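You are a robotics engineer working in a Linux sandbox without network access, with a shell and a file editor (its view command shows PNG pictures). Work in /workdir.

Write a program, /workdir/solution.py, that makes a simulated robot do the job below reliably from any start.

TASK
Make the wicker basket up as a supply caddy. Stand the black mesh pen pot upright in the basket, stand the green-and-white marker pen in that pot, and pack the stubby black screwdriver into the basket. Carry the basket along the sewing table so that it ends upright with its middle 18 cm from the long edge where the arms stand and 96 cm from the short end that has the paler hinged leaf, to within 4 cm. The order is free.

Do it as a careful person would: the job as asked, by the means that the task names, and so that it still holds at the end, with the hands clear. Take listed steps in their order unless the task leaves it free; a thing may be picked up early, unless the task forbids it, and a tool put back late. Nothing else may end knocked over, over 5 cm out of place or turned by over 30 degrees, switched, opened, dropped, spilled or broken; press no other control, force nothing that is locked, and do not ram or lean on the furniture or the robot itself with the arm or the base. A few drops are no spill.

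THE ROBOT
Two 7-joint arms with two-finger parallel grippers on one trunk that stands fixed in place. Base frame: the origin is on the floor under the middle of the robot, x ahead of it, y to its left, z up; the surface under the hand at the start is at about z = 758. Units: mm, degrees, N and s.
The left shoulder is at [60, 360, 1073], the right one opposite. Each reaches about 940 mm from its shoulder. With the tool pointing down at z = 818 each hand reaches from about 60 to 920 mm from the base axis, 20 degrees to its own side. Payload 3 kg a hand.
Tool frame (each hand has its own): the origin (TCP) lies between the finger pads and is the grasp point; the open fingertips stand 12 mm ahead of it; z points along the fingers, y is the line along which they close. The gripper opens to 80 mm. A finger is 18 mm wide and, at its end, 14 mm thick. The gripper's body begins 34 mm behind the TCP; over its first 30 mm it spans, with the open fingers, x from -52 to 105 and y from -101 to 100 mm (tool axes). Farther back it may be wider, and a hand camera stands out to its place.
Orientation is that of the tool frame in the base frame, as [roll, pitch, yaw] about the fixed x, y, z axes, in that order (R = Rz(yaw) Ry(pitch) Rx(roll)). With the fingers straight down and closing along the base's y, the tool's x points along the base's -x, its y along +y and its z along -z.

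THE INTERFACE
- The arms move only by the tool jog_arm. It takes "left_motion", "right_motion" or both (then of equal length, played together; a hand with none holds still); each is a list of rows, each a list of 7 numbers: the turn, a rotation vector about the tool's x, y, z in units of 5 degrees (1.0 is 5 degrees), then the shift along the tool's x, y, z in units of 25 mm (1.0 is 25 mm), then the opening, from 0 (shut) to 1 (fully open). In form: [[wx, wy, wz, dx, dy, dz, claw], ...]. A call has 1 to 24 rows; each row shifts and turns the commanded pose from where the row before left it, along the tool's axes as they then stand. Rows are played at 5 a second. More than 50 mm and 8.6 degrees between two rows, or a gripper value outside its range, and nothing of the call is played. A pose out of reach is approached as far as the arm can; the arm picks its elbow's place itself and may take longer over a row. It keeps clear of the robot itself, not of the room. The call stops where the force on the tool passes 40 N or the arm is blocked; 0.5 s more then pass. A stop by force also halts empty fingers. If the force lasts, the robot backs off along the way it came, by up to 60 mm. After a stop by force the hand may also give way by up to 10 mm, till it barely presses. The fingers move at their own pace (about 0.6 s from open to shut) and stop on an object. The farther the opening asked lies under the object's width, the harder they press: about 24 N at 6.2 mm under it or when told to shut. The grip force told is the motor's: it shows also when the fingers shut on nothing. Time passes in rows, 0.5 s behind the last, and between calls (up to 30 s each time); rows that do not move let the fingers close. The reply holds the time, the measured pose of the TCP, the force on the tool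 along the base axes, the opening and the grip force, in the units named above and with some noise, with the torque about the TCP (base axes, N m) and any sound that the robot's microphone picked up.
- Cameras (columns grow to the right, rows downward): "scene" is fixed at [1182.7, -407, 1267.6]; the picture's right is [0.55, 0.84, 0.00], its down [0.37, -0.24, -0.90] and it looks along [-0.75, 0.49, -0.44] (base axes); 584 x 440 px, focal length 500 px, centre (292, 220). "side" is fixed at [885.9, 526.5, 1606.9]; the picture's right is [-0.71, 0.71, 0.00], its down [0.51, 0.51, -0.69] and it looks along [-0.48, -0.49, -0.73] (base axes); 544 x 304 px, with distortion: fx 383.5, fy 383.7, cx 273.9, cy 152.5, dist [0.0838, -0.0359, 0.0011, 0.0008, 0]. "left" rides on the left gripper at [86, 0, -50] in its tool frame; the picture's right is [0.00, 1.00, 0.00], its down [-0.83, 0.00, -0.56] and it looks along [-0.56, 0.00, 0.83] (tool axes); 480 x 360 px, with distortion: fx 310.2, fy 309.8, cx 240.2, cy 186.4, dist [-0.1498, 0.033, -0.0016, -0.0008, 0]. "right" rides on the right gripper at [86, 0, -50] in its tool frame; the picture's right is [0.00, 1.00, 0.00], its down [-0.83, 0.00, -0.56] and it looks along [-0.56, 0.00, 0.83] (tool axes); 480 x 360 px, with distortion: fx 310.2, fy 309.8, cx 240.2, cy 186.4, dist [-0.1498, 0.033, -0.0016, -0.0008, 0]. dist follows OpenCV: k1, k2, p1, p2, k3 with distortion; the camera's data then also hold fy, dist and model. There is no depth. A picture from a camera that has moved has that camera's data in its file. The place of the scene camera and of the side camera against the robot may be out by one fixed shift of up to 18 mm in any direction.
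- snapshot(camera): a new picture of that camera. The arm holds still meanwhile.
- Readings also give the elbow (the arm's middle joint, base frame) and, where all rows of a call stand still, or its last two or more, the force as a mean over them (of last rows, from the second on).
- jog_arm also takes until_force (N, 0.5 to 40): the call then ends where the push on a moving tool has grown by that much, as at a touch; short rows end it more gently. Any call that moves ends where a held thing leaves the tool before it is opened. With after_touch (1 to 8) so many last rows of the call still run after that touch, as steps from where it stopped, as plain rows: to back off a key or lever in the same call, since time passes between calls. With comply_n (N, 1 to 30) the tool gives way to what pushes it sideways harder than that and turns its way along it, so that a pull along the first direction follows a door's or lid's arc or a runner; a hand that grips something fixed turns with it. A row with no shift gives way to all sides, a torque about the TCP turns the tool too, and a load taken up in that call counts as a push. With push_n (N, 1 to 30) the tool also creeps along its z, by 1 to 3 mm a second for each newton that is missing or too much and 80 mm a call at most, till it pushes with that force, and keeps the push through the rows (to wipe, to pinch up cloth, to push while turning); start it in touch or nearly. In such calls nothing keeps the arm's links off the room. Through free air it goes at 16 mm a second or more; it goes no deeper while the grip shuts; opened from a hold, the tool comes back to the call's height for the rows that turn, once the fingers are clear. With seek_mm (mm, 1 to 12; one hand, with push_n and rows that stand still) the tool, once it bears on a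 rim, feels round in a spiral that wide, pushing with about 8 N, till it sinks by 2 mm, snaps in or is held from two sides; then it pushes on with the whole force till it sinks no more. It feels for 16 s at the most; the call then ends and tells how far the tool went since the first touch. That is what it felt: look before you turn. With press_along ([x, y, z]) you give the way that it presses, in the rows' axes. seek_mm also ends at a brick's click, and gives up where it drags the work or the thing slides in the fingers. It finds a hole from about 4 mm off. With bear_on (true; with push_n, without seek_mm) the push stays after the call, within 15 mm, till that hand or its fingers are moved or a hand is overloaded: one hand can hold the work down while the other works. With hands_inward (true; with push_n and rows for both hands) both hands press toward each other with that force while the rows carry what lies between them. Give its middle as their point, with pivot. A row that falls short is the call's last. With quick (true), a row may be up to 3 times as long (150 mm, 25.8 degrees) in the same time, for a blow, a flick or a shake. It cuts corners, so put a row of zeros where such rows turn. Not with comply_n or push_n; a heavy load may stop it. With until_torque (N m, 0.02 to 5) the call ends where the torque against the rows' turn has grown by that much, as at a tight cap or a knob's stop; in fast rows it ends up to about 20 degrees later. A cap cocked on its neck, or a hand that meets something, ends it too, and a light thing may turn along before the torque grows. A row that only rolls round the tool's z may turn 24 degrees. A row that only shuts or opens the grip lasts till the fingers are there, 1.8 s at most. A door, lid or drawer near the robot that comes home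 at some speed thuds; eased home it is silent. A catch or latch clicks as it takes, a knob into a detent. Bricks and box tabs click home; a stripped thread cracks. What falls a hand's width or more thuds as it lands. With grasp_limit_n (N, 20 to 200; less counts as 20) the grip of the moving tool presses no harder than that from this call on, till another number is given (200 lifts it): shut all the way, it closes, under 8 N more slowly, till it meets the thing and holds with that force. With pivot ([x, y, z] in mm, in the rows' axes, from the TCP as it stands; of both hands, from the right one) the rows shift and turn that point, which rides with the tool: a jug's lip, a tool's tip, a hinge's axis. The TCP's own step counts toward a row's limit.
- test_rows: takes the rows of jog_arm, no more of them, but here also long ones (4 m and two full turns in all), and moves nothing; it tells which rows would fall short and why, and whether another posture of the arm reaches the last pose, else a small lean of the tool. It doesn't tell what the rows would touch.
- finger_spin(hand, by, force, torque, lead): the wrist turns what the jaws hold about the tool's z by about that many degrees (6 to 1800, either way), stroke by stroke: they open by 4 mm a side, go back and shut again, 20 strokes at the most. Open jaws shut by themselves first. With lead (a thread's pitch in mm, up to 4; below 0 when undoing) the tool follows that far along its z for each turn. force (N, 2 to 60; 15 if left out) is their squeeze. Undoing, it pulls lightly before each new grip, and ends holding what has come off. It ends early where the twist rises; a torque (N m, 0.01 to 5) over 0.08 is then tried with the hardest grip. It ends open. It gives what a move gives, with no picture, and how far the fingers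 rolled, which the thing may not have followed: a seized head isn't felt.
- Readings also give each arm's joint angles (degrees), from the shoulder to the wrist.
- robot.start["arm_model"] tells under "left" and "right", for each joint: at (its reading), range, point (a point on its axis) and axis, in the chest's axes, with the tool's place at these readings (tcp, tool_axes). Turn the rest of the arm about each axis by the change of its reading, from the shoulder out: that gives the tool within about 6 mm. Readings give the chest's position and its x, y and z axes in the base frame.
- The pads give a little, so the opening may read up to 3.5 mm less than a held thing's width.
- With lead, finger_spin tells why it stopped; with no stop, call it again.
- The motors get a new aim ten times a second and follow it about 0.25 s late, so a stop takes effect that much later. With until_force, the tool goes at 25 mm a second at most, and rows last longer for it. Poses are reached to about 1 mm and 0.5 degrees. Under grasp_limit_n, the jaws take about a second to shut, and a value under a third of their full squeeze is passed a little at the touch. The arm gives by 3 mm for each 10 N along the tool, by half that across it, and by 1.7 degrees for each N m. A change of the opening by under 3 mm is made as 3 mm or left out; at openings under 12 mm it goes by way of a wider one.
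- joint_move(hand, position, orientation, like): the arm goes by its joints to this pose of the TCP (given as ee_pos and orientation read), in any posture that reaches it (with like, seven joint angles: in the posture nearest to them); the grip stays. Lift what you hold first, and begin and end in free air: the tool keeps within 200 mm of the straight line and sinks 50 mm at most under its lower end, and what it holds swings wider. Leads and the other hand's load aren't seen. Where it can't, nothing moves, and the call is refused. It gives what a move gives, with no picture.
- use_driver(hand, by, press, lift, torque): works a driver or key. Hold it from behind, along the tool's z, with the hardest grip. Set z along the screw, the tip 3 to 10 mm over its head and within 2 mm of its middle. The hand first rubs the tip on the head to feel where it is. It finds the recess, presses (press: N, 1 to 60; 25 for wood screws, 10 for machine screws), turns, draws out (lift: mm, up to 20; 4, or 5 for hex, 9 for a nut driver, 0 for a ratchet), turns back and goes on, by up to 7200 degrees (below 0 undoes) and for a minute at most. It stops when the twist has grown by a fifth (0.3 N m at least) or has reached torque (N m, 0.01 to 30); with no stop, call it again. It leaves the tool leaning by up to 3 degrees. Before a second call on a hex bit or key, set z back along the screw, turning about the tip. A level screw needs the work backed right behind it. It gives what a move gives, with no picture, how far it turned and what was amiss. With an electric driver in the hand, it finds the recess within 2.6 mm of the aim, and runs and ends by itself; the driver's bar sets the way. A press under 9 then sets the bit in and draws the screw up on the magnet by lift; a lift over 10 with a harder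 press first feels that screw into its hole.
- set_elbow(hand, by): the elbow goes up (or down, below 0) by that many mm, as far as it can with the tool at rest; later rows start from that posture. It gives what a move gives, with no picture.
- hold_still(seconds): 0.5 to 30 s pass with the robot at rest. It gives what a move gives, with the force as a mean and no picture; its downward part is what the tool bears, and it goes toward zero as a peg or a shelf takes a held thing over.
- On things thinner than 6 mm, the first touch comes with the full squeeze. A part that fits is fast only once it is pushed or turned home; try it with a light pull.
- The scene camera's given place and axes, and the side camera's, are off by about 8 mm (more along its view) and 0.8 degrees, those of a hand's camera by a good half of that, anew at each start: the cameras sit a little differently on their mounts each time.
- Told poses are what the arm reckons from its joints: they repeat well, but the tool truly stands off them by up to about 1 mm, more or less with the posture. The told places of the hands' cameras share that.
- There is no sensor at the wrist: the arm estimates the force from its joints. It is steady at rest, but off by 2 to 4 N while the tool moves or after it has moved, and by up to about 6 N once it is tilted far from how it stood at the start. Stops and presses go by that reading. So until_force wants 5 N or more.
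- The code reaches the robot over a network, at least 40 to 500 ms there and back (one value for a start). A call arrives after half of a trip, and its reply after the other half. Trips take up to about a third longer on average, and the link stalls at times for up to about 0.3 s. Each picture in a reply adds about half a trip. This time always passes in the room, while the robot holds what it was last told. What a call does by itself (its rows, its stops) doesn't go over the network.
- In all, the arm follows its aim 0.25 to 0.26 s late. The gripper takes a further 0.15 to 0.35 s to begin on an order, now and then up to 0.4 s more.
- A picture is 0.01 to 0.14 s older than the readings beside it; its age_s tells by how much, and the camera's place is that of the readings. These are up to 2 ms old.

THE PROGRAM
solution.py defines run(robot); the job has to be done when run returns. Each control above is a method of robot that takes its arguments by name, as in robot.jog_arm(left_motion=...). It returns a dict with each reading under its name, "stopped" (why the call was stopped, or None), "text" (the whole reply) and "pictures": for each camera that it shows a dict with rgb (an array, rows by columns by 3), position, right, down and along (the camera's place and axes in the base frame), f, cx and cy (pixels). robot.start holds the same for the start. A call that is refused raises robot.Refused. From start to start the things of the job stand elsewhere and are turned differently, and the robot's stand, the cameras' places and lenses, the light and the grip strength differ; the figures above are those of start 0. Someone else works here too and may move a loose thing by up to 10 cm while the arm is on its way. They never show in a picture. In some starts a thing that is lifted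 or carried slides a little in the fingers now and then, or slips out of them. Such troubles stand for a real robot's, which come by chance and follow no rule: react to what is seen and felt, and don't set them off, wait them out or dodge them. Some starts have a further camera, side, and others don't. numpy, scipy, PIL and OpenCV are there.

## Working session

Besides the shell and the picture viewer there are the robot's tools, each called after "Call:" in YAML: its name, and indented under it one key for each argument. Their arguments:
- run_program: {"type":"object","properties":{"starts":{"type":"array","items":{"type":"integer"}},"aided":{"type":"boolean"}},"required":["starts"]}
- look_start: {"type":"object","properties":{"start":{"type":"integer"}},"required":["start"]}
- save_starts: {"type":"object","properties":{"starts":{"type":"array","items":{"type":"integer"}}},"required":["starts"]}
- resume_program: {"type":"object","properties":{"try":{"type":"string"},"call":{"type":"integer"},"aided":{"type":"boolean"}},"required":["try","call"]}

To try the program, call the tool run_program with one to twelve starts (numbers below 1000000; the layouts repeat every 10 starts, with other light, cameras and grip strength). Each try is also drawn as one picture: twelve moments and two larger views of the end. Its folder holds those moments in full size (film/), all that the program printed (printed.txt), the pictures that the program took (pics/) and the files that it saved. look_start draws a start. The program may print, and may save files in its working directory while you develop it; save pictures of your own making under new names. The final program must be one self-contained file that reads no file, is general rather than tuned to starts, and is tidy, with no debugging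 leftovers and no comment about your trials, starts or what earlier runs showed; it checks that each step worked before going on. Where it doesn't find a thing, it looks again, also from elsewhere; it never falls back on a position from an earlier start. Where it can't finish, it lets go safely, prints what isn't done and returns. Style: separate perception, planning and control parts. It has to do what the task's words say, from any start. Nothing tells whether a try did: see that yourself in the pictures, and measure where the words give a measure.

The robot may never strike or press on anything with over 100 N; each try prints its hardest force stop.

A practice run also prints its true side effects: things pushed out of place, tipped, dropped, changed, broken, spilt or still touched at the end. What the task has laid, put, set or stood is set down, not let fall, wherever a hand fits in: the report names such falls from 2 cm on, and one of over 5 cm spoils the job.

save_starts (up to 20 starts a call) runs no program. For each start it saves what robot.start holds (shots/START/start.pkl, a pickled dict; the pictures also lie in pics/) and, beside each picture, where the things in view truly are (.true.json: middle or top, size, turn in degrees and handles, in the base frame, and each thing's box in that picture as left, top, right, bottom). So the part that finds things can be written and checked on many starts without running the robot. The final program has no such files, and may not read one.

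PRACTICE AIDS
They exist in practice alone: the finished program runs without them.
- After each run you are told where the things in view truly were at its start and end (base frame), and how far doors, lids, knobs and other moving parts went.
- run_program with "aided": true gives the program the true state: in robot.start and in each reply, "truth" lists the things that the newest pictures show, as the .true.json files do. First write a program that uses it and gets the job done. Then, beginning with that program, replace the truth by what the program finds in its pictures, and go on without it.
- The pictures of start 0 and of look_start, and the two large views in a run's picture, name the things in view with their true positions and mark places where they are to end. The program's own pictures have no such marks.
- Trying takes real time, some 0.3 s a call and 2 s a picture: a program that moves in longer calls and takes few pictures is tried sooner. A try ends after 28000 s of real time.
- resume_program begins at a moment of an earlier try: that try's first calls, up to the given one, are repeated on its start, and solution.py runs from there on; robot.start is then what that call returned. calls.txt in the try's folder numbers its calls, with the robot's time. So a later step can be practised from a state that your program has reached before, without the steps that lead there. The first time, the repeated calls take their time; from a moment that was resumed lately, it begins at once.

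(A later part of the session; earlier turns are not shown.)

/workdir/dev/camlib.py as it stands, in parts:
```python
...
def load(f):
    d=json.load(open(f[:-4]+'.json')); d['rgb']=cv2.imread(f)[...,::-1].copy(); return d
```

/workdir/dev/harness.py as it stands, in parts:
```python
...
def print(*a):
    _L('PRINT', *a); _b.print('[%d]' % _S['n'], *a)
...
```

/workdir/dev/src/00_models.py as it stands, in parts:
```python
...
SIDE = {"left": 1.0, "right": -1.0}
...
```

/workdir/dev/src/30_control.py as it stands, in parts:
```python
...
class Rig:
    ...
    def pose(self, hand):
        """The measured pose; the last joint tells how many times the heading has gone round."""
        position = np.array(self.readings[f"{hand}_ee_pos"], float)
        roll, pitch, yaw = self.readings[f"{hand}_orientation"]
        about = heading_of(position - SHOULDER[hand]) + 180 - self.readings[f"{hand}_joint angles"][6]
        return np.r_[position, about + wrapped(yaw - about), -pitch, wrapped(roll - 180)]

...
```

```bash
cd /workdir; cat dev/src/10_perception.py
```

```text
# ======================================================================================
# Perception: a thing's outline is laid over colour maps of the pictures and moved till it fits
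# ======================================================================================

SURE = {"table": 0.45, BASKET: 0.4, POT: 0.3, MARKER: 0.45, DRIVER: 0.6, "marker in pot": 0.3, "held marker": 0.5}
ALL_ROUND = np.arange(0.0, 180.0, 10.0)        # the headings that a basket can have


def ramp(values, zero, one):
    return np.clip((values - zero) / (one - zero), 0, 1)


def log_colours(rgb):
    """Logarithms of the colour channels, and of red and blue against green."""
    logs = np.log(cv2.GaussianBlur(rgb.astype(np.float32), (0, 0), 0.8) + 6)
    return logs, logs[..., 0] - logs[..., 1], logs[..., 2] - logs[..., 1]


def wood_tint(rgb):
    """Red and blue against green of the table's wood: the reddest large area of a picture."""
    _, red, blue = log_colours(rgb)
    warm = (blue < -0.15) & (red > 0.1)
    wood = warm & (np.abs(red - np.percentile(red[warm], 75)) < 0.08)
    return float(np.median(red[wood])), float(np.median(blue[wood]))


class View:
    """One picture with its camera, as maps of how much each pixel looks like each material."""

    def __init__(self, picture, tint, camera_shift=0.0, robot_spheres=np.empty((0, 4))):
        self.position = np.asarray(picture["position"], float) + camera_shift
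        self.axes = np.array([picture["right"], picture["down"], picture["along"]], float)
        self.focal = picture["f"], picture.get("fy", picture["f"])
        self.centre = picture["cx"], picture["cy"]
        self.dist = picture.get("dist", np.zeros(5))

        logs, red, blue = log_colours(picture["rgb"])
        red, blue = red - tint[0], blue - tint[1]
        yellow = -(red + 1.16 * blue)
        grey = np.minimum(ramp(blue, 0.05, 0.3), ramp(blue, 0.85, 0.6)) * ramp(red, -0.8, -0.65)
        warm = (blue < 0.15) & (red > -0.35)
        light = logs[..., 1] - np.median(logs[..., 1][warm] if warm.mean() > 0.02 else logs[..., 1])
        self.maps = {
            "wood": ramp(red, -0.27, -0.12) * ramp(blue, 0.35, 0.2) * ramp(red, 0.35, 0.2),
            "wicker": np.minimum(ramp(yellow, 0.06, 0.18), ramp(yellow, 0.55, 0.4)) * ramp(blue, 0.3, 0.18),
            "black": grey * ramp(light, 0.55, 0.15),
            "white": grey * ramp(light, 0.0, 0.5),
            "green": ramp(red, -0.52, -0.75) * ramp(blue, 0.4, 0.22) * ramp(blue, -0.45, -0.3),
            "r": logs[..., 0].copy(), "g": logs[..., 1].copy(), "b": logs[..., 2].copy()}
        hidden = self._hidden_by(robot_spheres, red.shape)
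        for values in self.maps.values():
            values[hidden] = np.nan

    def _hidden_by(self, spheres, shape):
        mask = np.zeros(shape, np.uint8)
        columns, rows = self.project(spheres[:, :3])
        radii = self.focal[0] * spheres[:, 3] / np.maximum((spheres[:, :3] - self.position) @ self.axes[2], 1)
        for column, row, radius in zip(columns, rows, radii):
            if abs(column) + abs(row) < 2000:
                cv2.circle(mask, (int(column), int(row)), int(radius), 1, -1)
        return mask > 0

    def project(self, points):
        """Columns and rows of the points; those behind the camera land far outside."""
        local = (points - self.position) @ self.axes.T
        depth = np.maximum(local[..., 2], 1e-3)
        x, y = np.clip(local[..., 0] / depth, -9, 9), np.clip(local[..., 1] / depth, -9, 9)
        k1, k2, p1, p2, k3 = self.dist
        r2 = x * x + y * y
        gain = 1 + r2 * (k1 + r2 * (k2 + r2 * k3))
        column = self.centre[0] + self.focal[0] * (x * gain + 2 * p1 * x * y + p2 * (r2 + 2 * x * x))
        row = self.centre[1] + self.focal[1] * (y * gain + p1 * (r2 + 2 * y * y) + 2 * p2 * x * y)
        return np.where((r2 < 2.5) & (local[..., 2] > 20), column, -1e4), row

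    def sample(self, material, points):
        """The map's values at the points; NaN where they are not in sight."""
        columns, rows = self.project(points)
        return map_coordinates(self.maps[material], [rows, columns], order=1, cval=np.nan)

    def contrast(self, material, inner, outer, needed=0.7):
        """How much more of the material the inner probes meet than their outer partners."""
        return mean_in_sight(self.sample(material, inner) - self.sample(material, outer), needed)


def mean_in_sight(values, needed):
    """Mean over the last axis, marked down where less than the needed share is in sight."""
    return np.nansum(values, axis=-1) / np.maximum(np.isfinite(values).sum(axis=-1), needed * values.shape[-1])


def best_fit(score, seeds, steps, keep=5):
    """The parameters with the highest score, and that score, climbing from the best seeds."""
    if not len(seeds):
        return np.zeros(len(steps)), 0.0
    values = np.concatenate([score(seeds[i:i + 2000]) for i in range(0, len(seeds), 2000)])
    moves = grid(*[[0, -1, 1]] * len(steps)) * steps
    fits = []
    for parameters in seeds[np.argsort(-values)[:keep]]:
        for scale in (1.0, 0.5, 0.25, 0.125):
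            for _ in range(8):
                trials = parameters + moves * scale
                values = score(trials)
                parameters = trials[values.argmax()]
                if values.argmax() == 0:
                    break
        fits.append((parameters, float(values.max())))
    return max(fits, key=lambda fit: fit[1])


def find_camera_shift(view, pose, opening):
    """How far a hand camera sits from its told place, in the tool frame, going by where the white
    fingers are in its picture."""
    starts, ends = FINGER_EDGES[:, 0], FINGER_EDGES[:, 1]
    outward = normalised(ends - starts)[:, ::-1] * [-1, 1]
    on_edges = np.linspace(starts, ends, 6)[1:-1] + [opening / 2, 0]

    def probes(way):
        points = np.concatenate([on_edges + way * gap * outward for gap in (0.5, 1.4)]).reshape(-1, 2)
        return np.vstack([np.c_[np.full(len(points), FINGER_WIDTH / 2), points * [finger, 1]] for finger in (-1, 1)])

    def score(shifts):
        inner, outer = (np.exp(view.sample("g", pose[:3] + (probes(way) - shifts[:, None]) @ tool_axes(pose).T)) for way in (-1, 1))
        return mean_in_sight(np.tanh((inner - outer) / 100), 0.7)

    return best_fit(score, grid(*[np.arange(-15, 15.1, 1.25)] * 3), [0.8] * 3)[0]


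def find_table(views):
    """The table's corner at the end that has the pale leaf, or None."""
    def probes(corners, offsets):
        inward = unit(corners[:, 2])[:, None]
        offsets = np.asarray(offsets, float)
        return (at_height(corners, TABLE_Z)[:, None] + offsets[:, :1] * inward
                + offsets[:, 1:] * np.cross(inward, UP))

    def score(edge_length, depths):
        edge = [((depth, along), (-depth, along)) for along in np.arange(40, edge_length, 25) for depth in depths]
        end = [((across, depth), (across, -depth)) for across in np.arange(40, 290, 15) for depth in depths]

        def contrast(corners, pairs):
            inner, outer = (probes(corners, side) for side in zip(*pairs))
            steps = [view.sample("wood", inner) - view.sample("wood", outer) for view in views]
            return mean_in_sight(np.concatenate(steps, axis=-1), 0.5 / len(views))

        return lambda corners: (contrast(corners, edge) + contrast(corners, end)) / 2

    seeds = grid(np.arange(300, 650, 16), np.arange(450, 1100, 16), np.arange(-15, 16, 3))
    rough, _ = best_fit(score(600, [14]), seeds, [8, 8, 1.5])
    corner, quality = best_fit(score(1400, [3, 6, 12]), rough + grid([0], [0], np.arange(-3, 3.1, 0.5)), [4, 4, 0.3], keep=2)
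    on_leaf = probes(corner[None], grid(np.arange(350, 450, 15), np.arange(50, 230, 15)))
    leaf = max(mean_in_sight(view.sample("wicker", on_leaf), 0.1)[0] for view in views)
    if quality < SURE["table"] or leaf < 0.15:
        return None
    return Table(at_height(corner, TABLE_Z), unit(corner[2]))


def basket_fit(view, poses, widths, needed=0.5):
    """How well wicker fills the outline that a basket at each (x, y, heading) would have."""
    outward = unit(np.r_[np.repeat([0, 180], 9), np.repeat([90, 270], 13), 45, 135, 225, 315].astype(float))[:, :2]
    spread = np.r_[np.tile(np.linspace(-1, 1, 9), 2), np.tile(np.linspace(-1, 1, 13), 2), np.zeros(4)]
    sign = np.where(np.abs(outward) > 0.1, np.sign(outward), spread[:, None])
    frames = np.stack([unit(poses[:, 2]), unit(poses[:, 2] + 90)], axis=1)
    rim_z = TABLE_Z + BASKET_HEIGHT - BASKET_WALL / 2
    rim, foot = (at_height(poses, z)[:, None] + (sign * (half - BASKET_CORNER) + outward * BASKET_CORNER) @ frames
                 for half, z in ((BASKET_RIM, rim_z), (BASKET_FOOT, TABLE_Z + 5)))
    normals = outward @ frames
    foot = view.position + (foot - view.position) * (view.position[2] - rim_z) / (view.position[2] - TABLE_Z - 5)
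    outline = np.where(((foot - rim) * normals).sum(axis=-1, keepdims=True) > 0, foot, rim)
    inner, outer = (np.concatenate([outline + normals * side * width for width in widths], axis=1) for side in (-1, 1))
    return view.contrast("wicker", inner, outer, needed)


def find_basket(view, spots, headings):
    """The basket that fits best, with its middle near one of the spots."""
    seeds = np.c_[np.repeat(spots[:, :2], len(headings), axis=0), np.tile(headings, len(spots))]
    rough, _ = best_fit(lambda poses: basket_fit(view, poses, (10, 24)), seeds, [10, 10, 4], keep=3)
    pose, quality = best_fit(lambda poses: basket_fit(view, poses, (2.5, 5, 9)), rough[None], [4, 4, 1.5])
    return Thing(BASKET, at_height(pose, TABLE_Z), unit(pose[2]), quality)


def rim_in_place(views, basket):
    """Whether close views, each of a part of the rim, show the basket's outline where it should be."""
    pose = np.r_[basket.origin[:2], heading_of(basket.axis)]
    poses = pose + grid(np.arange(-110, 111, 5), np.arange(-110, 111, 5), [0])
    fits = sum(basket_fit(view, poses, (4, 10), needed=0.1) for view in views)
    return fits[length(poses - pose) <= 12].max() > 0.85 * fits.max()


def rod_probes(view, origins, axes, stations):
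    """Points at (along, across) on rods, across being the way their outline is seen from the view.
    A third number is the radius of an end face, which lengthens the outline in a slanted view."""
    stations = np.array([(*station, 0.0)[:3] for station in stations])
    across = np.cross(axes, normalised(origins - view.position))
    slant = np.sqrt(1 / np.maximum(length(across) ** 2, 0.3) - 1 + 1e-9)
    along = stations[:, 0] + slant[:, None] * stations[:, 2] * np.sign(stations[:, 0])
    return origins[:, None] + along[..., None] * axes[:, None] + stations[:, 1:2] * normalised(across)[:, None]


def rod_contrast(view, origins, axes, material, pairs, needed=0.7):
    inner, outer = (rod_probes(view, origins, axes, side) for side in zip(*pairs))
    return view.contrast(material, inner, outer, needed)


def flanks(alongs, inner, outer):
    return [((along, side * inner), (along, side * outer)) for along in alongs for side in (-1, 1)]


def marker_fit(view, origins, axes):
    """How well a green cap and a white barrel lie where each of these markers has them."""
    cap = flanks(np.arange(24, 64, 6), 5.5, 13.5) + [((63, 0), (73, 0)), ((23, 0), (13, 0))] * 2
    barrel = flanks(np.arange(-54, 13, 8), 5, 12.5) + [((-55, 0), (-64, 0)), ((12, 0), (23, 0))] * 2
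    parts = [rod_contrast(view, origins, axes, "green", cap, 0.5), rod_contrast(view, origins, axes, "white", barrel, 0.5)]
    return (np.min(parts, axis=0) + np.mean(parts, axis=0)) / 2


def driver_fit(view, origins, axes):
    """How well a black grip with a thin shaft lies where each of these screwdrivers has them."""
    sides = flanks([-12, -4, 4, 12], 13.5, 22) + flanks([-8, 8], 5, 30) + flanks([20, 27], 9.5, 19)
    butt = [((-20 + gap, across, 15), (-20 - gap, across, 15)) for gap in (2.5, 5, 10) for across in (-6, 0, 6)]
    front = [((31 - gap, across, 3), (31 + gap, across, 3)) for gap in (2.5, 5, 10) for across in (-7.5, 7.5)]
    grip = [rod_contrast(view, origins, axes, "black", pairs) for pairs in (sides[::2], sides[1::2], butt, front)]
    shaft = sum(rod_contrast(view, origins, axes, material, flanks(np.arange(44, 72, 4), 0.5, 8), 0.4)
                for material in ("black", "white"))
    return 0.3 * np.min(grip, axis=0) + 0.45 * np.average(grip, axis=0, weights=[2, 2, 1, 1]) + 0.25 * shaft.clip(max=1)


def pot_fit(view, origins, axes):
    """How well a solid base and a thin rim lie where each of these pots has them."""
    first = normalised(np.cross(axes, [0.013, 0.007, 1.0]))
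    circle = unit(np.arange(0, 360, 12.0))
    radial = circle[:, :1] * first[:, None] + circle[:, 1:2] * np.cross(axes, first)[:, None]
    tangent = np.cross(axes[:, None], radial)

    def ring(along, radius):
        points = (origins + axes * along)[:, None] + radial * radius
        across = normalised(np.cross(tangent, points - view.position))
        return points, across * np.sign((across * radial).sum(axis=-1, keepdims=True))

    rim, across = ring(POT_HEIGHT - 2, POT_RADIUS - 1.5)
    ridge = sum(view.contrast("black", rim, rim + across * side, 0.5) for side in (-6, 6)) / 2
    base, across = ring(POT_FLOOR, POT_RADIUS)
    disc = sum(view.contrast("black", base - across * inner, base + across * outer, 0.5)
               for inner, outer in ((3, 5), (6, 10))) / 2
    return (np.minimum(ridge, disc) + ridge + disc) / 3


def support_height(points, basket):
    """Height of what lies under the points: the basket's floor or the table."""
    return TABLE_Z + BASKET_FLOOR * basket.covers(at_height(points, TABLE_Z))


def behind_wall(view, points, basket):
    """Whether a wall of the basket stands between the camera and the points."""
    share = (TABLE_Z + BASKET_HEIGHT - points[..., 2:]) / (view.position[2] - points[..., 2:])
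    at_rim = points + (view.position - points) * share
    return (box_distance(basket.level_coordinates(at_rim), BASKET_RIM) < 0) != basket.covers(points)


def find_resting(view, kind, spots, basket):
    """The marker, screwdriver or pot that fits best, resting near one of the spots."""
    fit, material, anchor = {MARKER: (marker_fit, "green", 43.0), DRIVER: (driver_fit, "black", 0.0),
                             POT: (pot_fit, "black", 0.0)}[kind]

    def lying(poses):
        axes = unit(poses[:, 2])
        return at_height(poses, support_height(poses, basket) + LYING_HEIGHT[kind]) - anchor * axes, axes

    def standing(poses):
        return at_height(poses, support_height(poses, basket)), np.tile(UP, (len(poses), 1))

    def search(posture, height, headings, steps):
        points = at_height(spots, support_height(spots, basket) + height)
        likely = spots[(view.sample(material, points) > 0.4) & ~behind_wall(view, points, basket)]
        seeds = np.c_[np.repeat(likely[:, :2], len(headings), axis=0), np.tile(headings, len(likely))]
        pose, quality = best_fit(lambda poses: fit(view, *posture(poses)), seeds, steps)
        origins, axes = posture(pose[None])
        return Thing(kind, origins[0], axes[0], quality)

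    if kind == POT:
        pot = search(standing, POT_FLOOR, [0.0], [4, 4, 0])
        if pot.score > SURE[POT]:
            return pot
    return search(lying, LYING_HEIGHT[kind], np.arange(0, 360, 10.0), [4, 4, 5])


def find_marker_in_pot(view, pot):
    """The marker that fits best among those standing in the pot."""
    depth = POT_HEIGHT - POT_FLOOR
    play = POT_RADIUS - POT_WALL - BARREL_RADIUS + 2

    def posture(rests, cap_up):
        """Rows of where the marker meets the pot's floor and where it passes the mouth."""
        foot = pot.origin + at_height(rests[:, :2], POT_FLOOR + 2)
        rising = normalised(at_height(rests[:, 2:] - rests[:, :2], depth))
        return foot + rising * MARKER_HALF, rising * cap_up

    def inside(rests):
        return np.maximum(length(rests[:, :2]), length(rests[:, 2:])) <= play

    seeds = grid(*[np.arange(-28, 29, 7)] * 4)
    markers = []
    for cap_up in (-1, 1):
        rest, quality = best_fit(lambda rests: marker_fit(view, *posture(rests, cap_up)) * inside(rests),
                                 seeds[inside(seeds)], [4] * 4)
        origins, axes = posture(rest[None], cap_up)
        markers.append(Thing(MARKER, origins[0], axes[0], quality))
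    return max(markers, key=sureness)


def sureness(thing):
    """Above zero for a fit that is good enough to be the thing."""
    return thing.score - SURE["marker in pot" if thing.kind == MARKER and thing.upright else thing.kind]


def find_thing(view, kind, spots, known):
    """What fits best near the spots, given the other things that are known."""
    if kind == BASKET:
        return find_basket(view, spots[::9], ALL_ROUND)
    pot = known.get(POT)
    if kind == POT or not (pot and pot.upright):
        return find_resting(view, kind, spots, known[BASKET])
    in_pot = length((spots - pot.origin)[:, :2]) < POT_RADIUS + 8
    fits = [find_resting(view, kind, spots[~in_pot], known[BASKET])]
    if kind == MARKER and in_pot.any():
        fits.append(find_marker_in_pot(view, pot))
    return max(fits, key=sureness)


def find_near(view, kind, point, radius, known):
    """What fits best within the radius of the point."""
    spots = at_height(point[:2] + grid(*[np.arange(-radius, radius + 1, 6)] * 2), TABLE_Z)
    thing = find_thing(view, kind, spots, known)
    if kind == BASKET and thing.axis @ known[BASKET].axis < 0:
        return replace(thing, axis=-thing.axis)
    return thing


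def find_held_marker(view, pose, expected):
    """The marker in the fingers, in the tool frame. Its width in the picture gives its distance."""
    axes = tool_axes(pose)
    way = np.sign(expected.origin @ expected.axis)       # +1: the cap points away from the fingers
    stations = np.r_[np.arange(-56, 14, 4.0), np.arange(22, 66, 4.0)]
    radii = np.where(stations > MARKER_CAP_FROM, CAP_RADIUS, BARREL_RADIUS)
    edges = [np.vstack([np.c_[stations, side * (radii + gap)] for side in (-1, 1)]) for gap in (-0.9, 0.9)]
    joint = [((MARKER_CAP_FROM + gap, across), (MARKER_CAP_FROM - gap, across)) for gap in (1, 3, 7) for across in (-4, 0, 4)]

    def posture(holds):
        """Rows of slope, reach of the middle, offset in the fingers' plane, offset and skew across it."""
        slope = np.radians(holds[:, 0])
        outward = normalised(np.c_[np.cos(slope), np.radians(holds[:, 4]), np.sin(slope)])
        beside = np.c_[-np.sin(slope), np.zeros(len(holds)), np.cos(slope)]
        return outward * holds[:, 1:2] + beside * holds[:, 2:3] + holds[:, 3:4] * [0, 1, 0], outward * way

    def in_base(holds):
        origins, directions = posture(holds)
        return pose[:3] + origins @ axes.T, directions @ axes.T

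    def score(holds):
        origins, directions = in_base(holds)
        inner, outer = (rod_probes(view, origins, directions, side) for side in edges)
        step = sum(np.abs(view.sample(colour, inner) - view.sample(colour, outer)) for colour in "rgb")
        outline = mean_in_sight(np.tanh(step / 0.8), 0.4)
        body = rod_probes(view, origins, directions, np.c_[stations, np.zeros(len(stations))])
        green = view.sample("green", body)
        colours = mean_in_sight(np.where(stations > MARKER_CAP_FROM, green, 1 - green), 0.4)
        return (2 * outline + colours + rod_contrast(view, origins, directions, "green", joint)) / 4

    seeds = grid(np.arange(-8, 125, 6), np.arange(30, 67, 6), [-6, 0, 6, 12], np.arange(-7, 7.1, 1), [0])
    hold, quality = best_fit(score, seeds, [3, 2, 2, 0.6, 0.8], keep=6)
    origins, directions = posture(hold[None] * [1, 1, 1, 0, 0])
    return Thing(MARKER, origins[0], directions[0], quality)


def clutter_at(view, points):
    """From 0 to 1, how surely something other than the basket covers the table at the points."""
    points = at_height(points, TABLE_Z)
    return np.nan_to_num(1 - view.sample("wood", points) - view.sample("wicker", points)).clip(min=0)
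```

```bash
cd /workdir; grep -v "   true" runs/009_start5/log.txt | cut -c1-260 | head -50
```

```text
  0   0.0 find_camera_shift [ 2.4 -1.2  4.6] 0.5s
  0   0.0 find_camera_shift [ 2.5  1.2 -4.5] 0.5s
  1   4.2  jog left 9  [616.9, 559.7, 1168.6] [-180.0, -25.2, -179.9] F [0.6, -0.9, -0.1] o 80.2 q7 -20.8 
  1   4.2  jog right 9  [616.6, -399.1, 1168.3] [179.9, -25.0, 180.0] F [-1.4, 0.3, 0.9] o 80.2 q7 -4.8 
  2   4.2 find_camera_shift [ 2.3 -1.5  4.7] 0.4s
  3   4.2 find_camera_shift [ 2.4  1.  -3.7] 0.4s
  3   4.2 find_table (array([476.5, 745. , 758. ]), np.float64(0.26249999999999996), 'goal', array([ 660.9, -214.2,  758. ]), [660.0, -110.0, 758.0]) 0.3s
  3   4.2 find_thing v1 pen pot score 0.66 at [575.6 403.  807. ] hd 0 el 90 ERR [-3.4 -1.   0. ] 0 (tilt 0) 0.1s
  3   4.2 find_thing v2 pen pot score 0.17 at [ 781.9 -379.6  798. ] hd -90 el 0 ERR [ 202.9 -783.6   -9. ] 0 (tilt 0) 0.6s
  3   4.2 find_thing v3 pen pot score 0.60 at [575.6 400.9 807. ] hd 0 el 90 ERR [-3.4 -3.1  0. ] 0 (tilt 0) 0.1s
  3   4.2 find_thing v4 pen pot score 0.32 at [ 868.3 -228.2  798. ] hd 4 el 0 ERR [ 289.3 -632.2   -9. ] 0 (tilt 0) 0.7s
  3   4.2 find_thing v1 screwdriver score 0.43 at [886.3 129.4 774. ] hd 14 el 0 ERR [ 51.3 370.4   0. ] -89 (tilt 0) 0.5s
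  3   4.2 find_thing v2 screwdriver score 0.57 at [ 836.6 -243.9  774. ] hd 104 el 0 ERR [ 1.6 -2.9  0. ] 1 (tilt 0) 0.4s
  3   4.2 find_thing v3 screwdriver score 0.46 at [795.6 275.9 774. ] hd -21 el 0 ERR [-39.4 516.9   0. ] 56 (tilt 0) 0.4s
  3   4.2 find_thing v4 screwdriver score 0.59 at [ 836.  -243.9  774. ] hd 108 el 0 ERR [ 1.  -2.9  0. ] 4 (tilt 0) 0.5s
  3   4.2 find_thing v1 marker score 0.00 at [582.5 425.5 830.9] hd -37 el -71 ERR [-13.5 784.5  63.9] -30 (tilt 0) 0.2s
  3   4.2 find_thing v2 marker score 1.00 at [ 597.9 -360.1  767. ] hd -7 el 0 ERR [ 1.9 -1.1  0. ] 0 (tilt 0) 0.3s
  3   4.2 find_thing v3 marker score 0.01 at [578.3 384.5 830. ] hd 75 el -69 ERR [-17.7 743.5  63. ] 82 (tilt 0) 0.3s
  3   4.2 find_thing v4 marker score 1.00 at [ 598.  -359.7  767. ] hd -8 el 0 ERR [ 2.  -0.7  0. ] -1 (tilt 0) 0.2s
  3   4.2 >> review
  3   4.2 >> locate basket
  3   4.2 >> look_at [649.4 169.  758. ] 
  5  17.5  jog left 13  [677.4, 197.2, 1095.4] [179.9, -26.0, -135.1] F [-0.2, -0.5, -0.3] o 80.2 q7 49.8 
  6  17.5 find_camera_shift [ 1.9 -1.7  4.1] 0.5s
  6  17.5 find_thing v5 basket score 0.93 at [644.9 165.2 758. ] hd 88 el 0 ERR [-2.1 -1.8] 0 (tilt 0) 0.2s
  6  17.5 >> locate screwdriver
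  6  17.5 >> look_at [644.9 165.2 758. ] 
  8  19.6  jog left 3  [674.1, 194.5, 1095.2] [-180.0, -26.0, -135.2] F [0.4, -0.3, 0.9] o 80.2 q7 49.9 
  9  19.6 find_camera_shift [ 1.9 -1.7  4. ] 0.5s
  9  19.6 find_thing v6 screwdriver score 0.26 at [747.4 236.7 774. ] hd 8 el 0 ERR [-87.6 477.7   0. ] 85 (tilt 0) 0.2s
 10  24.1  jog left 12  [614.7, 560.0, 1167.5] [-180.0, -25.0, -179.8] F [1.2, -2.9, -0.6] o 80.2 q7 -20.3 
 10  24.1  jog right 12  [616.9, -401.8, 1168.6] [179.9, -25.0, 180.0] F [-1.4, 0.5, -0.5] o 80.2 q7 -5.1 
 11  24.1 find_camera_shift [ 2.4 -1.2  4.3] 0.5s
 12  24.1 find_camera_shift [ 2.5  1.1 -3.9] 0.5s
 12  24.1 find_thing v7 screwdriver score 0.37 at [816.3 130.  774. ] hd 110 el 0 ERR [-18.7 371.    0. ] 7 (tilt 0) 0.4s
 12  24.1 find_thing v8 screwdriver score 0.59 at [ 831.5 -233.9  774. ] hd -51 el 0 ERR [-3.5  7.1  0. ] 26 (tilt 0) 0.5s
 12  24.1 >> look_at [ 831.5 -233.9  758. ] 
 14  31.3  jog right 22  [799.3, -201.6, 974.3] [179.9, -26.3, -44.7] F [-1.5, -0.7, 0.7] o 80.2 q7 -97.7 
 15  31.3 find_camera_shift [ 0.8  1.2 -4.2] 0.5s
 15  31.3 find_thing v9 screwdriver score 0.98 at [ 836.5 -241.9  774. ] hd 101 el 0 ERR [ 1.5 -0.9  0. ] -2 (tilt 0) 0.4s
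 15  31.3 >> pick_up screwdriver
 15  31.3 >> watch left
 17  36.1  jog left 15  [600.3, 424.4, 1094.9] [179.7, 10.2, 100.0] F [-0.2, 0.0, 0.9] o 80.2 q7 -94.7 
 17  36.1 PRINT Setback: the left hand fell short of its aim.
 17  36.1 >> let_go
 17  36.1 >> review
 17  36.1 >> locate screwdriver
 17  36.1 >> look_at [ 836.5 -241.9  758. ] 
 19  37.4  jog right 3  [804.5, -210.5, 975.0] [180.0, -25.7, -45.3] F [-0.8, 1.1, 0.1] o 80.2 q7 -98.6 
 20  37.4 find_camera_shift [ 0.8  1.5 -4.3] 0.4s
```

```bash
cd /workdir; python3 -c "
import pickle,glob
f=sorted(glob.glob('shots/*/start.pkl'))
for p in f[:3]:
    s=pickle.load(open(p,'rb'))
    print(p, s['left_joint angles'], s['right_joint angles'], s['left_ee_pos'], s['right_ee_pos'])
s=pickle.load(open(f[0],'rb'))
import pprint; pprint.pprint(s['arm_model'],width=200)
"; for r in 009_start0 009_start6 009_start3; do echo == $r; grep -n "fell short" -B4 runs/$r/log.txt | grep -v "   true" | cut -c1-220 | head -12; done
```

```text
shots/0/start.pkl [2.4, -16.8, 3.7, 135.5, 1.3, 61.3, 5.3] [13.8, -17.7, 9.0, 122.5, 2.8, 75.0, 21.7] [509.0, 310.1, 1080.0] [483.8, -170.9, 1172.3]
shots/1/start.pkl [18.2, -9.0, 5.2, 127.6, 0.9, 61.4, 22.8] [10.6, -14.8, 8.8, 119.6, 2.3, 75.0, 18.4] [515.4, 161.0, 1079.6] [510.6, -192.8, 1173.0]
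shots/10/start.pkl [3.9, 0.6, 4.3, 111.4, -0.1, 68.1, 8.3] [13.8, -13.7, 7.9, 127.3, 2.0, 66.4, 20.7] [615.0, 279.2, 1114.4] [502.7, -178.9, 1113.5]
{'left': {'at': [2.36, -16.82, 3.72, 135.52, 1.28, 61.33, 5.34],
          'axis': [[0.0, 0.0, -1.0], [0.0412, 0.9992, 0.0], [0.2892, -0.0119, -0.9572], [0.1031, 0.9945, 0.0188], [-0.8731, 0.0814, 0.4806], [0.0924, 0.9957, -0.0008], [0.001, 0.0007, 1.0]],
          'point': [[60.0, 360.0, 0.0], [60.0, 360.0, 0.0], [-31.4, 363.8, 302.5], [47.1, 355.2, 326.3], [421.7, 318.5, 214.1], [421.7, 318.5, 214.1], [509.3, 310.3, 107.0]],
          'range': [[-164.0, 164.0], [-99.0, 99.0], [-164.0, 164.0], [6.0, 174.0], [-164.0, 164.0], [-33.0, 179.0], [-209.0, 119.0]],
          'slides': [False, False, False, False, False, False, False],
          'tcp': [509.2, 310.2, 7.0],
          'tool_axes': [[-1.0, -0.0007, 0.001], [-0.0007, 1.0, -0.0007], [-0.001, -0.0007, -1.0]]},
 'right': {'at': [13.84, -17.67, 8.96, 122.47, 2.81, 75.0, 21.67],
           'axis': [[0.0, 0.0, 1.0], [-0.2393, 0.971, 0.0], [-0.2947, -0.0726, 0.9528], [-0.3804, 0.9236, -0.0473], [0.8978, 0.3566, -0.2585], [-0.3691, 0.9294, 0.0001], [0.0002, 0.0002, -1.0]],
           'point': [[60.0, -360.0, 0.0], [60.0, -360.0, 0.0], [-33.1, -383.0, 301.1], [39.2, -351.9, 325.8], [402.2, -203.4, 306.2], [402.2, -203.4, 306.2], [484.1, -170.9, 199.2]],
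           'range': [[-164.0, 164.0], [-99.0, 99.0], [-164.0, 164.0], [6.0, 174.0], [-164.0, 164.0], [-33.0, 179.0], [-209.0, 119.0]],
           'slides': [False, False, False, False, False, False, False],
           'tcp': [484.1, -170.8, 99.2],
           'tool_axes': [[-1.0, 0.0002, -0.0002], [0.0002, 1.0, 0.0002], [0.0002, 0.0002, -1.0]]}}
== 009_start0
203- 95 184.3  jog left 24  [614.8, 31.8, 954.8] [179.8, -21.8, 72.3] F [0.6, 0.2, -0.4] o 79.9 q7 -54.3 
205- 96 186.9  jog left 10  [676.5, -140.6, 900.2] [179.9, -37.2, 12.4] F [0.4, 2.4, 0.0] o 79.9 q7 -85.9 
207: 96 186.9 PRINT Setback: the left hand fell short of its aim.
--
215- 98 192.6  jog left 24  [527.9, 234.3, 1021.7] [179.8, -17.3, -90.3] F [0.6, -0.1, -0.6] o 79.9 q7 -208.8 
217- 99 193.5  jog left 7  [525.1, 234.4, 1022.7] [179.7, -17.1, -90.2] F [1.6, 2.8, 0.1] o 79.9 q7 -208.5 
219: 99 193.5 PRINT Setback: the left hand fell short of its aim.
--
393-  File "solution.py", line 1128, in rest
394-    self.rig.move({hand: routes[0]})
395-    ~~~~~~~~~~~~~^^^^^^^^^^^^^^^^^^^
396-  File "solution.py", line 1062, in move
== 009_start6
162- 77 148.8 find_thing v21 basket score 0.72 at [613.2  95.9 758. ] hd 88 el 0 ERR [ 3.2 -4.1] -2 (tilt 0) 0.1s
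163- 77 148.8 find_thing v21 pen pot score 0.69 at [613.1 142.4 815. ] hd 0 el 90 ERR [  0.1 -10.6   0. ] 0 (tilt 0) 0.1s
164- 79 155.5  jog left 24  [587.7, 135.8, 1020.1] [180.0, 29.2, 30.0] F [-2.2, 0.4, -1.9] o 16.0 q7 -142.1 
166: 79 155.5 PRINT Setback: the left hand fell short of its aim.
--
172- 80 161.2  jog left 24  [482.2, 372.1, 1065.0] [-179.9, 13.0, -86.5] F [-1.9, -0.4, -1.0] o 16.0 q7 -208.5 
174- 81 162.8  jog left 9  [482.2, 370.9, 1064.8] [-179.9, 13.0, -87.0] F [-2.8, -0.5, -0.8] o 16.0 q7 -208.8 
176: 81 162.8 PRINT Setback: the left hand fell short of its aim.
--
180- 81 162.8 >> look_at [612.   98.4 758. ] 
181- 81 162.8 >> rest left
182- 82 163.8  jog left 16  [480.7, 370.9, 1065.8] [-179.9, 13.0, -86.9] F [-2.3, -0.8, -1.0] o 16.0 q7 -208.7 
== 009_start3
260-129 238.7 find_thing v36 pen pot score 0.24 at [ 651.6 -189.4  806. ] hd 111 el 0 ERR [  5.6 -29.4  -9. ] 0 (tilt 0) 0.3s
261-129 238.7 >> look_at [887.4 137.6 758. ] 
262-131 246.3  jog left 24  [820.4, 96.9, 994.9] [-179.8, -33.8, 30.0] F [1.1, -0.3, -0.4] o 79.7 q7 -104.7 
264:131 246.3 PRINT Setback: the left hand fell short of its aim.
--
298-  File "solution.py", line 1128, in rest
299-    self.rig.move({hand: routes[0]})
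300-    ~~~~~~~~~~~~~^^^^^^^^^^^^^^^^^^^
301-  File "solution.py", line 1062, in move
302:    raise Setback(f"the {hand} hand fell short of its aim")
303:<run_path>.Setback: the left hand fell short of its aim
```

```bash
cd /workdir; python3 - <<'E'
import re
p='dev/src/30_control.py'; s=open(p).read()
s=s.replace('''+ 180 - self.readings[f"{hand}_joint angles"][6]''','''+ 180 + SIDE[hand] * self.readings[f"{hand}_joint angles"][6]''')
open(p,'w').write(s)
E
dev/build.sh dev; cat dev/build.sh dev/dg.sh
```

```text
#!/bin/bash
# build.sh [dev]  -> solution.py (with the logging harness appended when "dev" is given)
cd /workdir
python3 - "$@" <<'P'
import glob, sys
parts=[open(f).read().rstrip('\n') for f in sorted(glob.glob('dev/src/[0-9]*.py'))]
text='\n\n\n'.join(parts)+'\n'
open('dev/sol.py','w').write(text)
if 'lib' in sys.argv: sys.exit()
if 'dev' in sys.argv: text+='\n\n'+open('dev/harness.py').read()
open('solution.py','w').write(text)
P
#!/bin/bash
# digest of a run's log
for r in "$@"; do echo "=== $r"; awk '$1>3 || /find_table/' /workdir/runs/$r/log.txt | grep -v '   true' | grep -v find_camera_shift | awk '!/ jog / || /STOP/' | sed 's/; the commanded pose.*//; s/the force on the tool changed by as much as was asked/touch/; s/stopped in //; s/find_thing //; s/np.float64//g; s/array//g; s/  */ /g' | cut -c1-${W:-190}; done
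```

Call:
run_program:
  starts: [0,3,5,6]
  aided: true

```text
start 0: the program ran to its end; ended at 292 s after 142 calls; force stops 0; side effects: none; picture: runs/010_start0/film.png
truly, at the start (base frame, mm): pen pot middle [518.0, 365.0, 807.0], turned 29.0 degrees; basket top [660.0, 100.0, 766.0], turned -90.0 degrees; marker pen middle [718.0, -133.0, 767.0], turned 12.0 degrees; stubby screwdriver middle [683.0, -239.0, 774.0], turned -87.0 degrees; finished-work basket middle [660.0, 100.0, 808.0], turned -90.0 degrees; table front top [660.0, -60.0, 758.0], turned -90.0 degrees
truly, at the end (base frame, mm): pen pot middle [649.0, -104.0, 815.0], turned -2.0 degrees; basket top [652.0, -160.0, 766.0], turned -90.0 degrees; marker pen middle [644.0, -107.0, 831.0], turned 31.0 degrees; stubby screwdriver middle [672.0, -186.0, 782.0], turned -2.0 degrees; finished-work basket middle [652.0, -160.0, 808.0], turned -90.0 degrees; table front top [660.0, -60.0, 758.0], turned -90.0 degrees
truly, parts that move: winder spindle turns from 0 (shut) to 360 (open) degrees: 0 at the start, 0 to 0 on the way, 0 at the end; stitch length lever turns from 30 (shut) to -28 (open) degrees: 22 at the start, 22 to 22 on the way, 22 at the end; hand wheel turns from 0 (shut) to 360 (open) degrees: -0 at the start, -0 to -0 on the way, -0 at the end; bobbin winder lever turns from 0 (shut) to 50 (open) degrees: 0 at the start, 0 to 0 on the way, 0 at the end; hand crank turns from 0 (shut) to 360 (open) degrees: -0 at the start, -0 to -0 on the way, -0 at the end; needle bar slides from -3 (shut) to 29 (open) mm: 7.7 at the start, 7.7 to 7.7 on the way, 7.7 at the end; presser foot slides from 0 (shut) to 10 (open) mm: 1 at the start, 1 to 1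 on the way, 1 at the end; slide plate slides from 0 (shut) to 52 (open) mm: 0 at the start, 0 to 0 on the way, 0 at the end
[140] Done: the caddy is made up and stands at its place.

start 3: the program ran to its end; ended at 294 s after 149 calls; force stops 0; side effects: none; picture: runs/010_start3/film.png
truly, at the start (base frame, mm): pen pot middle [668.0, 373.0, 807.0], turned 105.0 degrees; basket top [660.0, 116.0, 766.0], turned -91.0 degrees; marker pen middle [839.0, -207.0, 767.0], turned -159.0 degrees; stubby screwdriver middle [550.0, -163.0, 774.0], turned -25.0 degrees; finished-work basket middle [660.0, 116.0, 808.0], turned -91.0 degrees; table front top [660.0, -110.0, 758.0], turned -90.0 degrees
truly, at the end (base frame, mm): pen pot middle [646.0, -156.0, 815.0], turned 136.0 degrees; basket top [649.0, -211.0, 766.0], turned -90.0 degrees; marker pen middle [642.0, -156.0, 837.0], turned 80.0 degrees; stubby screwdriver middle [665.0, -239.0, 780.0], turned -7.0 degrees; finished-work basket middle [649.0, -211.0, 808.0], turned -90.0 degrees; table front top [660.0, -110.0, 758.0], turned -90.0 degrees
truly, parts that move: foot pressure screw turns from -180 (shut) to 180 (open) degrees: 0 at the start, 0 to 0 on the way, 0 at the end; needle bar slides from -3 (shut) to 29 (open) mm: 7.7 at the start, 7.7 to 7.7 on the way, 7.7 at the end; left table drawer slides from 0 (shut) to 240 (open) mm: 0 at the start, 0 to 0 on the way, 0 at the end; stitch length lever turns from 30 (shut) to -28 (open) degrees: 22 at the start, 22 to 22 on the way, 22 at the end; winder spindle turns from 0 (shut) to 360 (open) degrees: 0 at the start, 0 to 0 on the way, 0 at the end; hand wheel turns from 0 (shut) to 360 (open) degrees: -0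 at the start, -0 to -0 on the way, -0 at the end; bobbin winder lever turns from 0 (shut) to 50 (open) degrees: 0 at the start, 0 to 0 on the way, 0 at the end; slide plate slides from 0 (shut) to 52 (open) mm: 0 at the start, 0 to 0 on the way, 0 at the end
[14] Setback: the screwdriver is not where it was.
[148] Done: the caddy is made up and stands at its place.

start 5: the program ran to its end; ended at 276 s after 148 calls; force stops 0; side effects: none; picture: runs/010_start5/film.png
truly, at the start (base frame, mm): pen pot middle [579.0, 404.0, 807.0], turned 75.0 degrees; basket top [647.0, 167.0, 766.0], turned 88.0 degrees; marker pen middle [596.0, -359.0, 767.0], turned -7.0 degrees; stubby screwdriver middle [829.0, -216.0, 774.0], turned 103.0 degrees; finished-work basket middle [647.0, 167.0, 808.0], turned 88.0 degrees; table front top [660.0, -110.0, 758.0], turned -90.0 degrees
truly, at the end (base frame, mm): pen pot middle [658.0, -160.0, 815.0], turned 107.0 degrees; basket top [656.0, -211.0, 766.0], turned 90.0 degrees; marker pen middle [659.0, -158.0, 837.0], turned 56.0 degrees; stubby screwdriver middle [632.0, -240.0, 782.0], turned -179.0 degrees; finished-work basket middle [656.0, -211.0, 808.0], turned 90.0 degrees; table front top [660.0, -110.0, 758.0], turned -90.0 degrees
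truly, parts that move: thread take-up lever slides from -35 (shut) to 12 (open) mm: -0 at the start, -0 to -0 on the way, -0 at the end; foot pressure screw turns from -180 (shut) to 180 (open) degrees: 0 at the start, 0 to 0 on the way, 0 at the end; needle bar slides from -3 (shut) to 29 (open) mm: 7.7 at the start, 7.7 to 7.7 on the way, 7.7 at the end; hand wheel turns from 0 (shut) to 360 (open) degrees: -0 at the start, -0 to -0 on the way, -0 at the end; stitch length lever turns from 30 (shut) to -28 (open) degrees: 22 at the start, 22 to 22 on the way, 22 at the end; left table drawer slides from 0 (shut) to 240 (open) mm: 0 at the start, 0 to 0 on the way, 0 at the end; hand crank turns from 0 (shut) to 360 (open) degrees: -0 at the start, -0 to -0 on the way, -0 at the end; thread tension dial turns from -120 (shut) to 120 (open) degrees: 0 at the start, 0 to 0 on the way, 0 at the end
[24] Setback: the screwdriver has been moved.
[87] Setback: the marker has been moved.
[146] Done: the caddy is made up and stands at its place.

start 6: the program crashed; ended at 195 s after 109 calls; force stops 0; side effects: none; picture: runs/010_start6/film.png
truly, at the start (base frame, mm): pen pot middle [540.0, 419.0, 807.0], turned -180.0 degrees; basket top [610.0, 100.0, 766.0], turned -90.0 degrees; marker pen middle [509.0, -167.0, 767.0], turned 36.0 degrees; stubby screwdriver middle [627.0, -431.0, 774.0], turned 105.0 degrees; finished-work basket middle [610.0, 100.0, 808.0], turned -90.0 degrees; table front top [610.0, -60.0, 758.0], turned -90.0 degrees
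truly, at the end (base frame, mm): pen pot middle [615.0, 152.0, 815.0], turned -149.0 degrees; basket top [610.0, 100.0, 766.0], turned -90.0 degrees; marker pen middle [621.0, 150.0, 831.0], turned 137.0 degrees; stubby screwdriver middle [631.0, 76.0, 782.0], turned 3.0 degrees; finished-work basket middle [610.0, 100.0, 808.0], turned -90.0 degrees; table front top [610.0, -60.0, 758.0], turned -90.0 degrees; hand crank middle [1000.0, -198.0, 956.0], turned to -0.0 degrees (shut 0.0, open 360.0); mobile phone middle [785.0, -315.0, 762.0], turned -86.0 degrees; hand wheel middle [1000.0, -119.0, 903.0], turned to -0.0 degrees (shut 0.0, open 360.0); winder spindle middle [988.0, -58.0, 950.0], turned to 0.0 degrees (shut 0.0, open 360.0); stitch length lever middle [948.0, -56.0, 829.0], turned to 22.0 degrees (shut 30.0, open -28.0); cut ankara piece middle [813.0, -457.0, 758.0], its own corners [[713.0, -382.0, 758.0], [713.0, -530.0, 758.0], [910.0, -529.0, 758.0], [909.0, -381.0, 759.0]], 100% lying open; bobbin winder lever middle [1031.0, -62.0, 954.0], turned to 0.0 degrees (shut 0.0, open 50.0); navy thread spool middle [1000.0, -18.0, 968.0], turned -90.0 degrees; phone pouch middle [895.0, 259.0, 765.0], its own corners [[737.0, 294.0, 759.0], [737.0, 200.0, 759.0], [1008.0, 193.0, 761.0], [1027.0, 324.0, 764.0]], 100% lying open; button middle [1033.0, -306.0, 764.0], turned -90.0 degrees
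truly, parts that move: foot pressure screw turns from -180 (shut) to 180 (open) degrees: 0 at the start, 0 to 0 on the way, 0 at the end; winder spindle turns from 0 (shut) to 360 (open) degrees: 0 at the start, 0 to 0 on the way, 0 at the end; needle bar slides from -3 (shut) to 29 (open) mm: 7.7 at the start, 7.7 to 7.7 on the way, 7.7 at the end; stitch length lever turns from 30 (shut) to -28 (open) degrees: 22 at the start, 22 to 22 on the way, 22 at the end; bobbin winder lever turns from 0 (shut) to 50 (open) degrees: 0 at the start, 0 to 0 on the way, 0 at the end; middle table drawer slides from 0 (shut) to 240 (open) mm: 0 at the start, 0 to 0 on the way, 0 at the end; right table drawer slides from 0 (shut) to 240 (open) mm: 0 at the start, 0 to 0 on the way, 0 at the end; hand wheel turns from 0 (shut) to 360 (open) degrees: -0 at the start, -0 to -0 on the way, -0 at the end
Traceback (most recent call last):
  File "solution.py", line 1479, in run
    try: _run(_Robot(robot))
         ~~~~^^^^^^^^^^^^^^^
  File "solution.py", line 1400, in run
    if not job.do_next_step():
           ~~~~~~~~~~~~~~~~^^
  File "solution.py", line 1388, in do_next_step
    self.make_room(kind)
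    ~~~~~~~~~~~~~~^^^^^^
  File "solution.py", line 1474, in g
    _L('>>', name, *[x if isinstance(x, (str, np.ndarray)) else x.pose if isinstance(x, Option) else x.origin if isinstance(x, Thing) else '' for x in a]); return f(s, *a)
                                                                                                                                                                   ~^^^^^^^
  File "solution.py", line 1350, in make_room
    target = plan_making_room(self.scene, kind)
  File "solution.py", line 883, in plan_making_room
    spheres = np.vstack([thing.spheres() for thing in outside])
ValueError: need at least one array to concatenate
```

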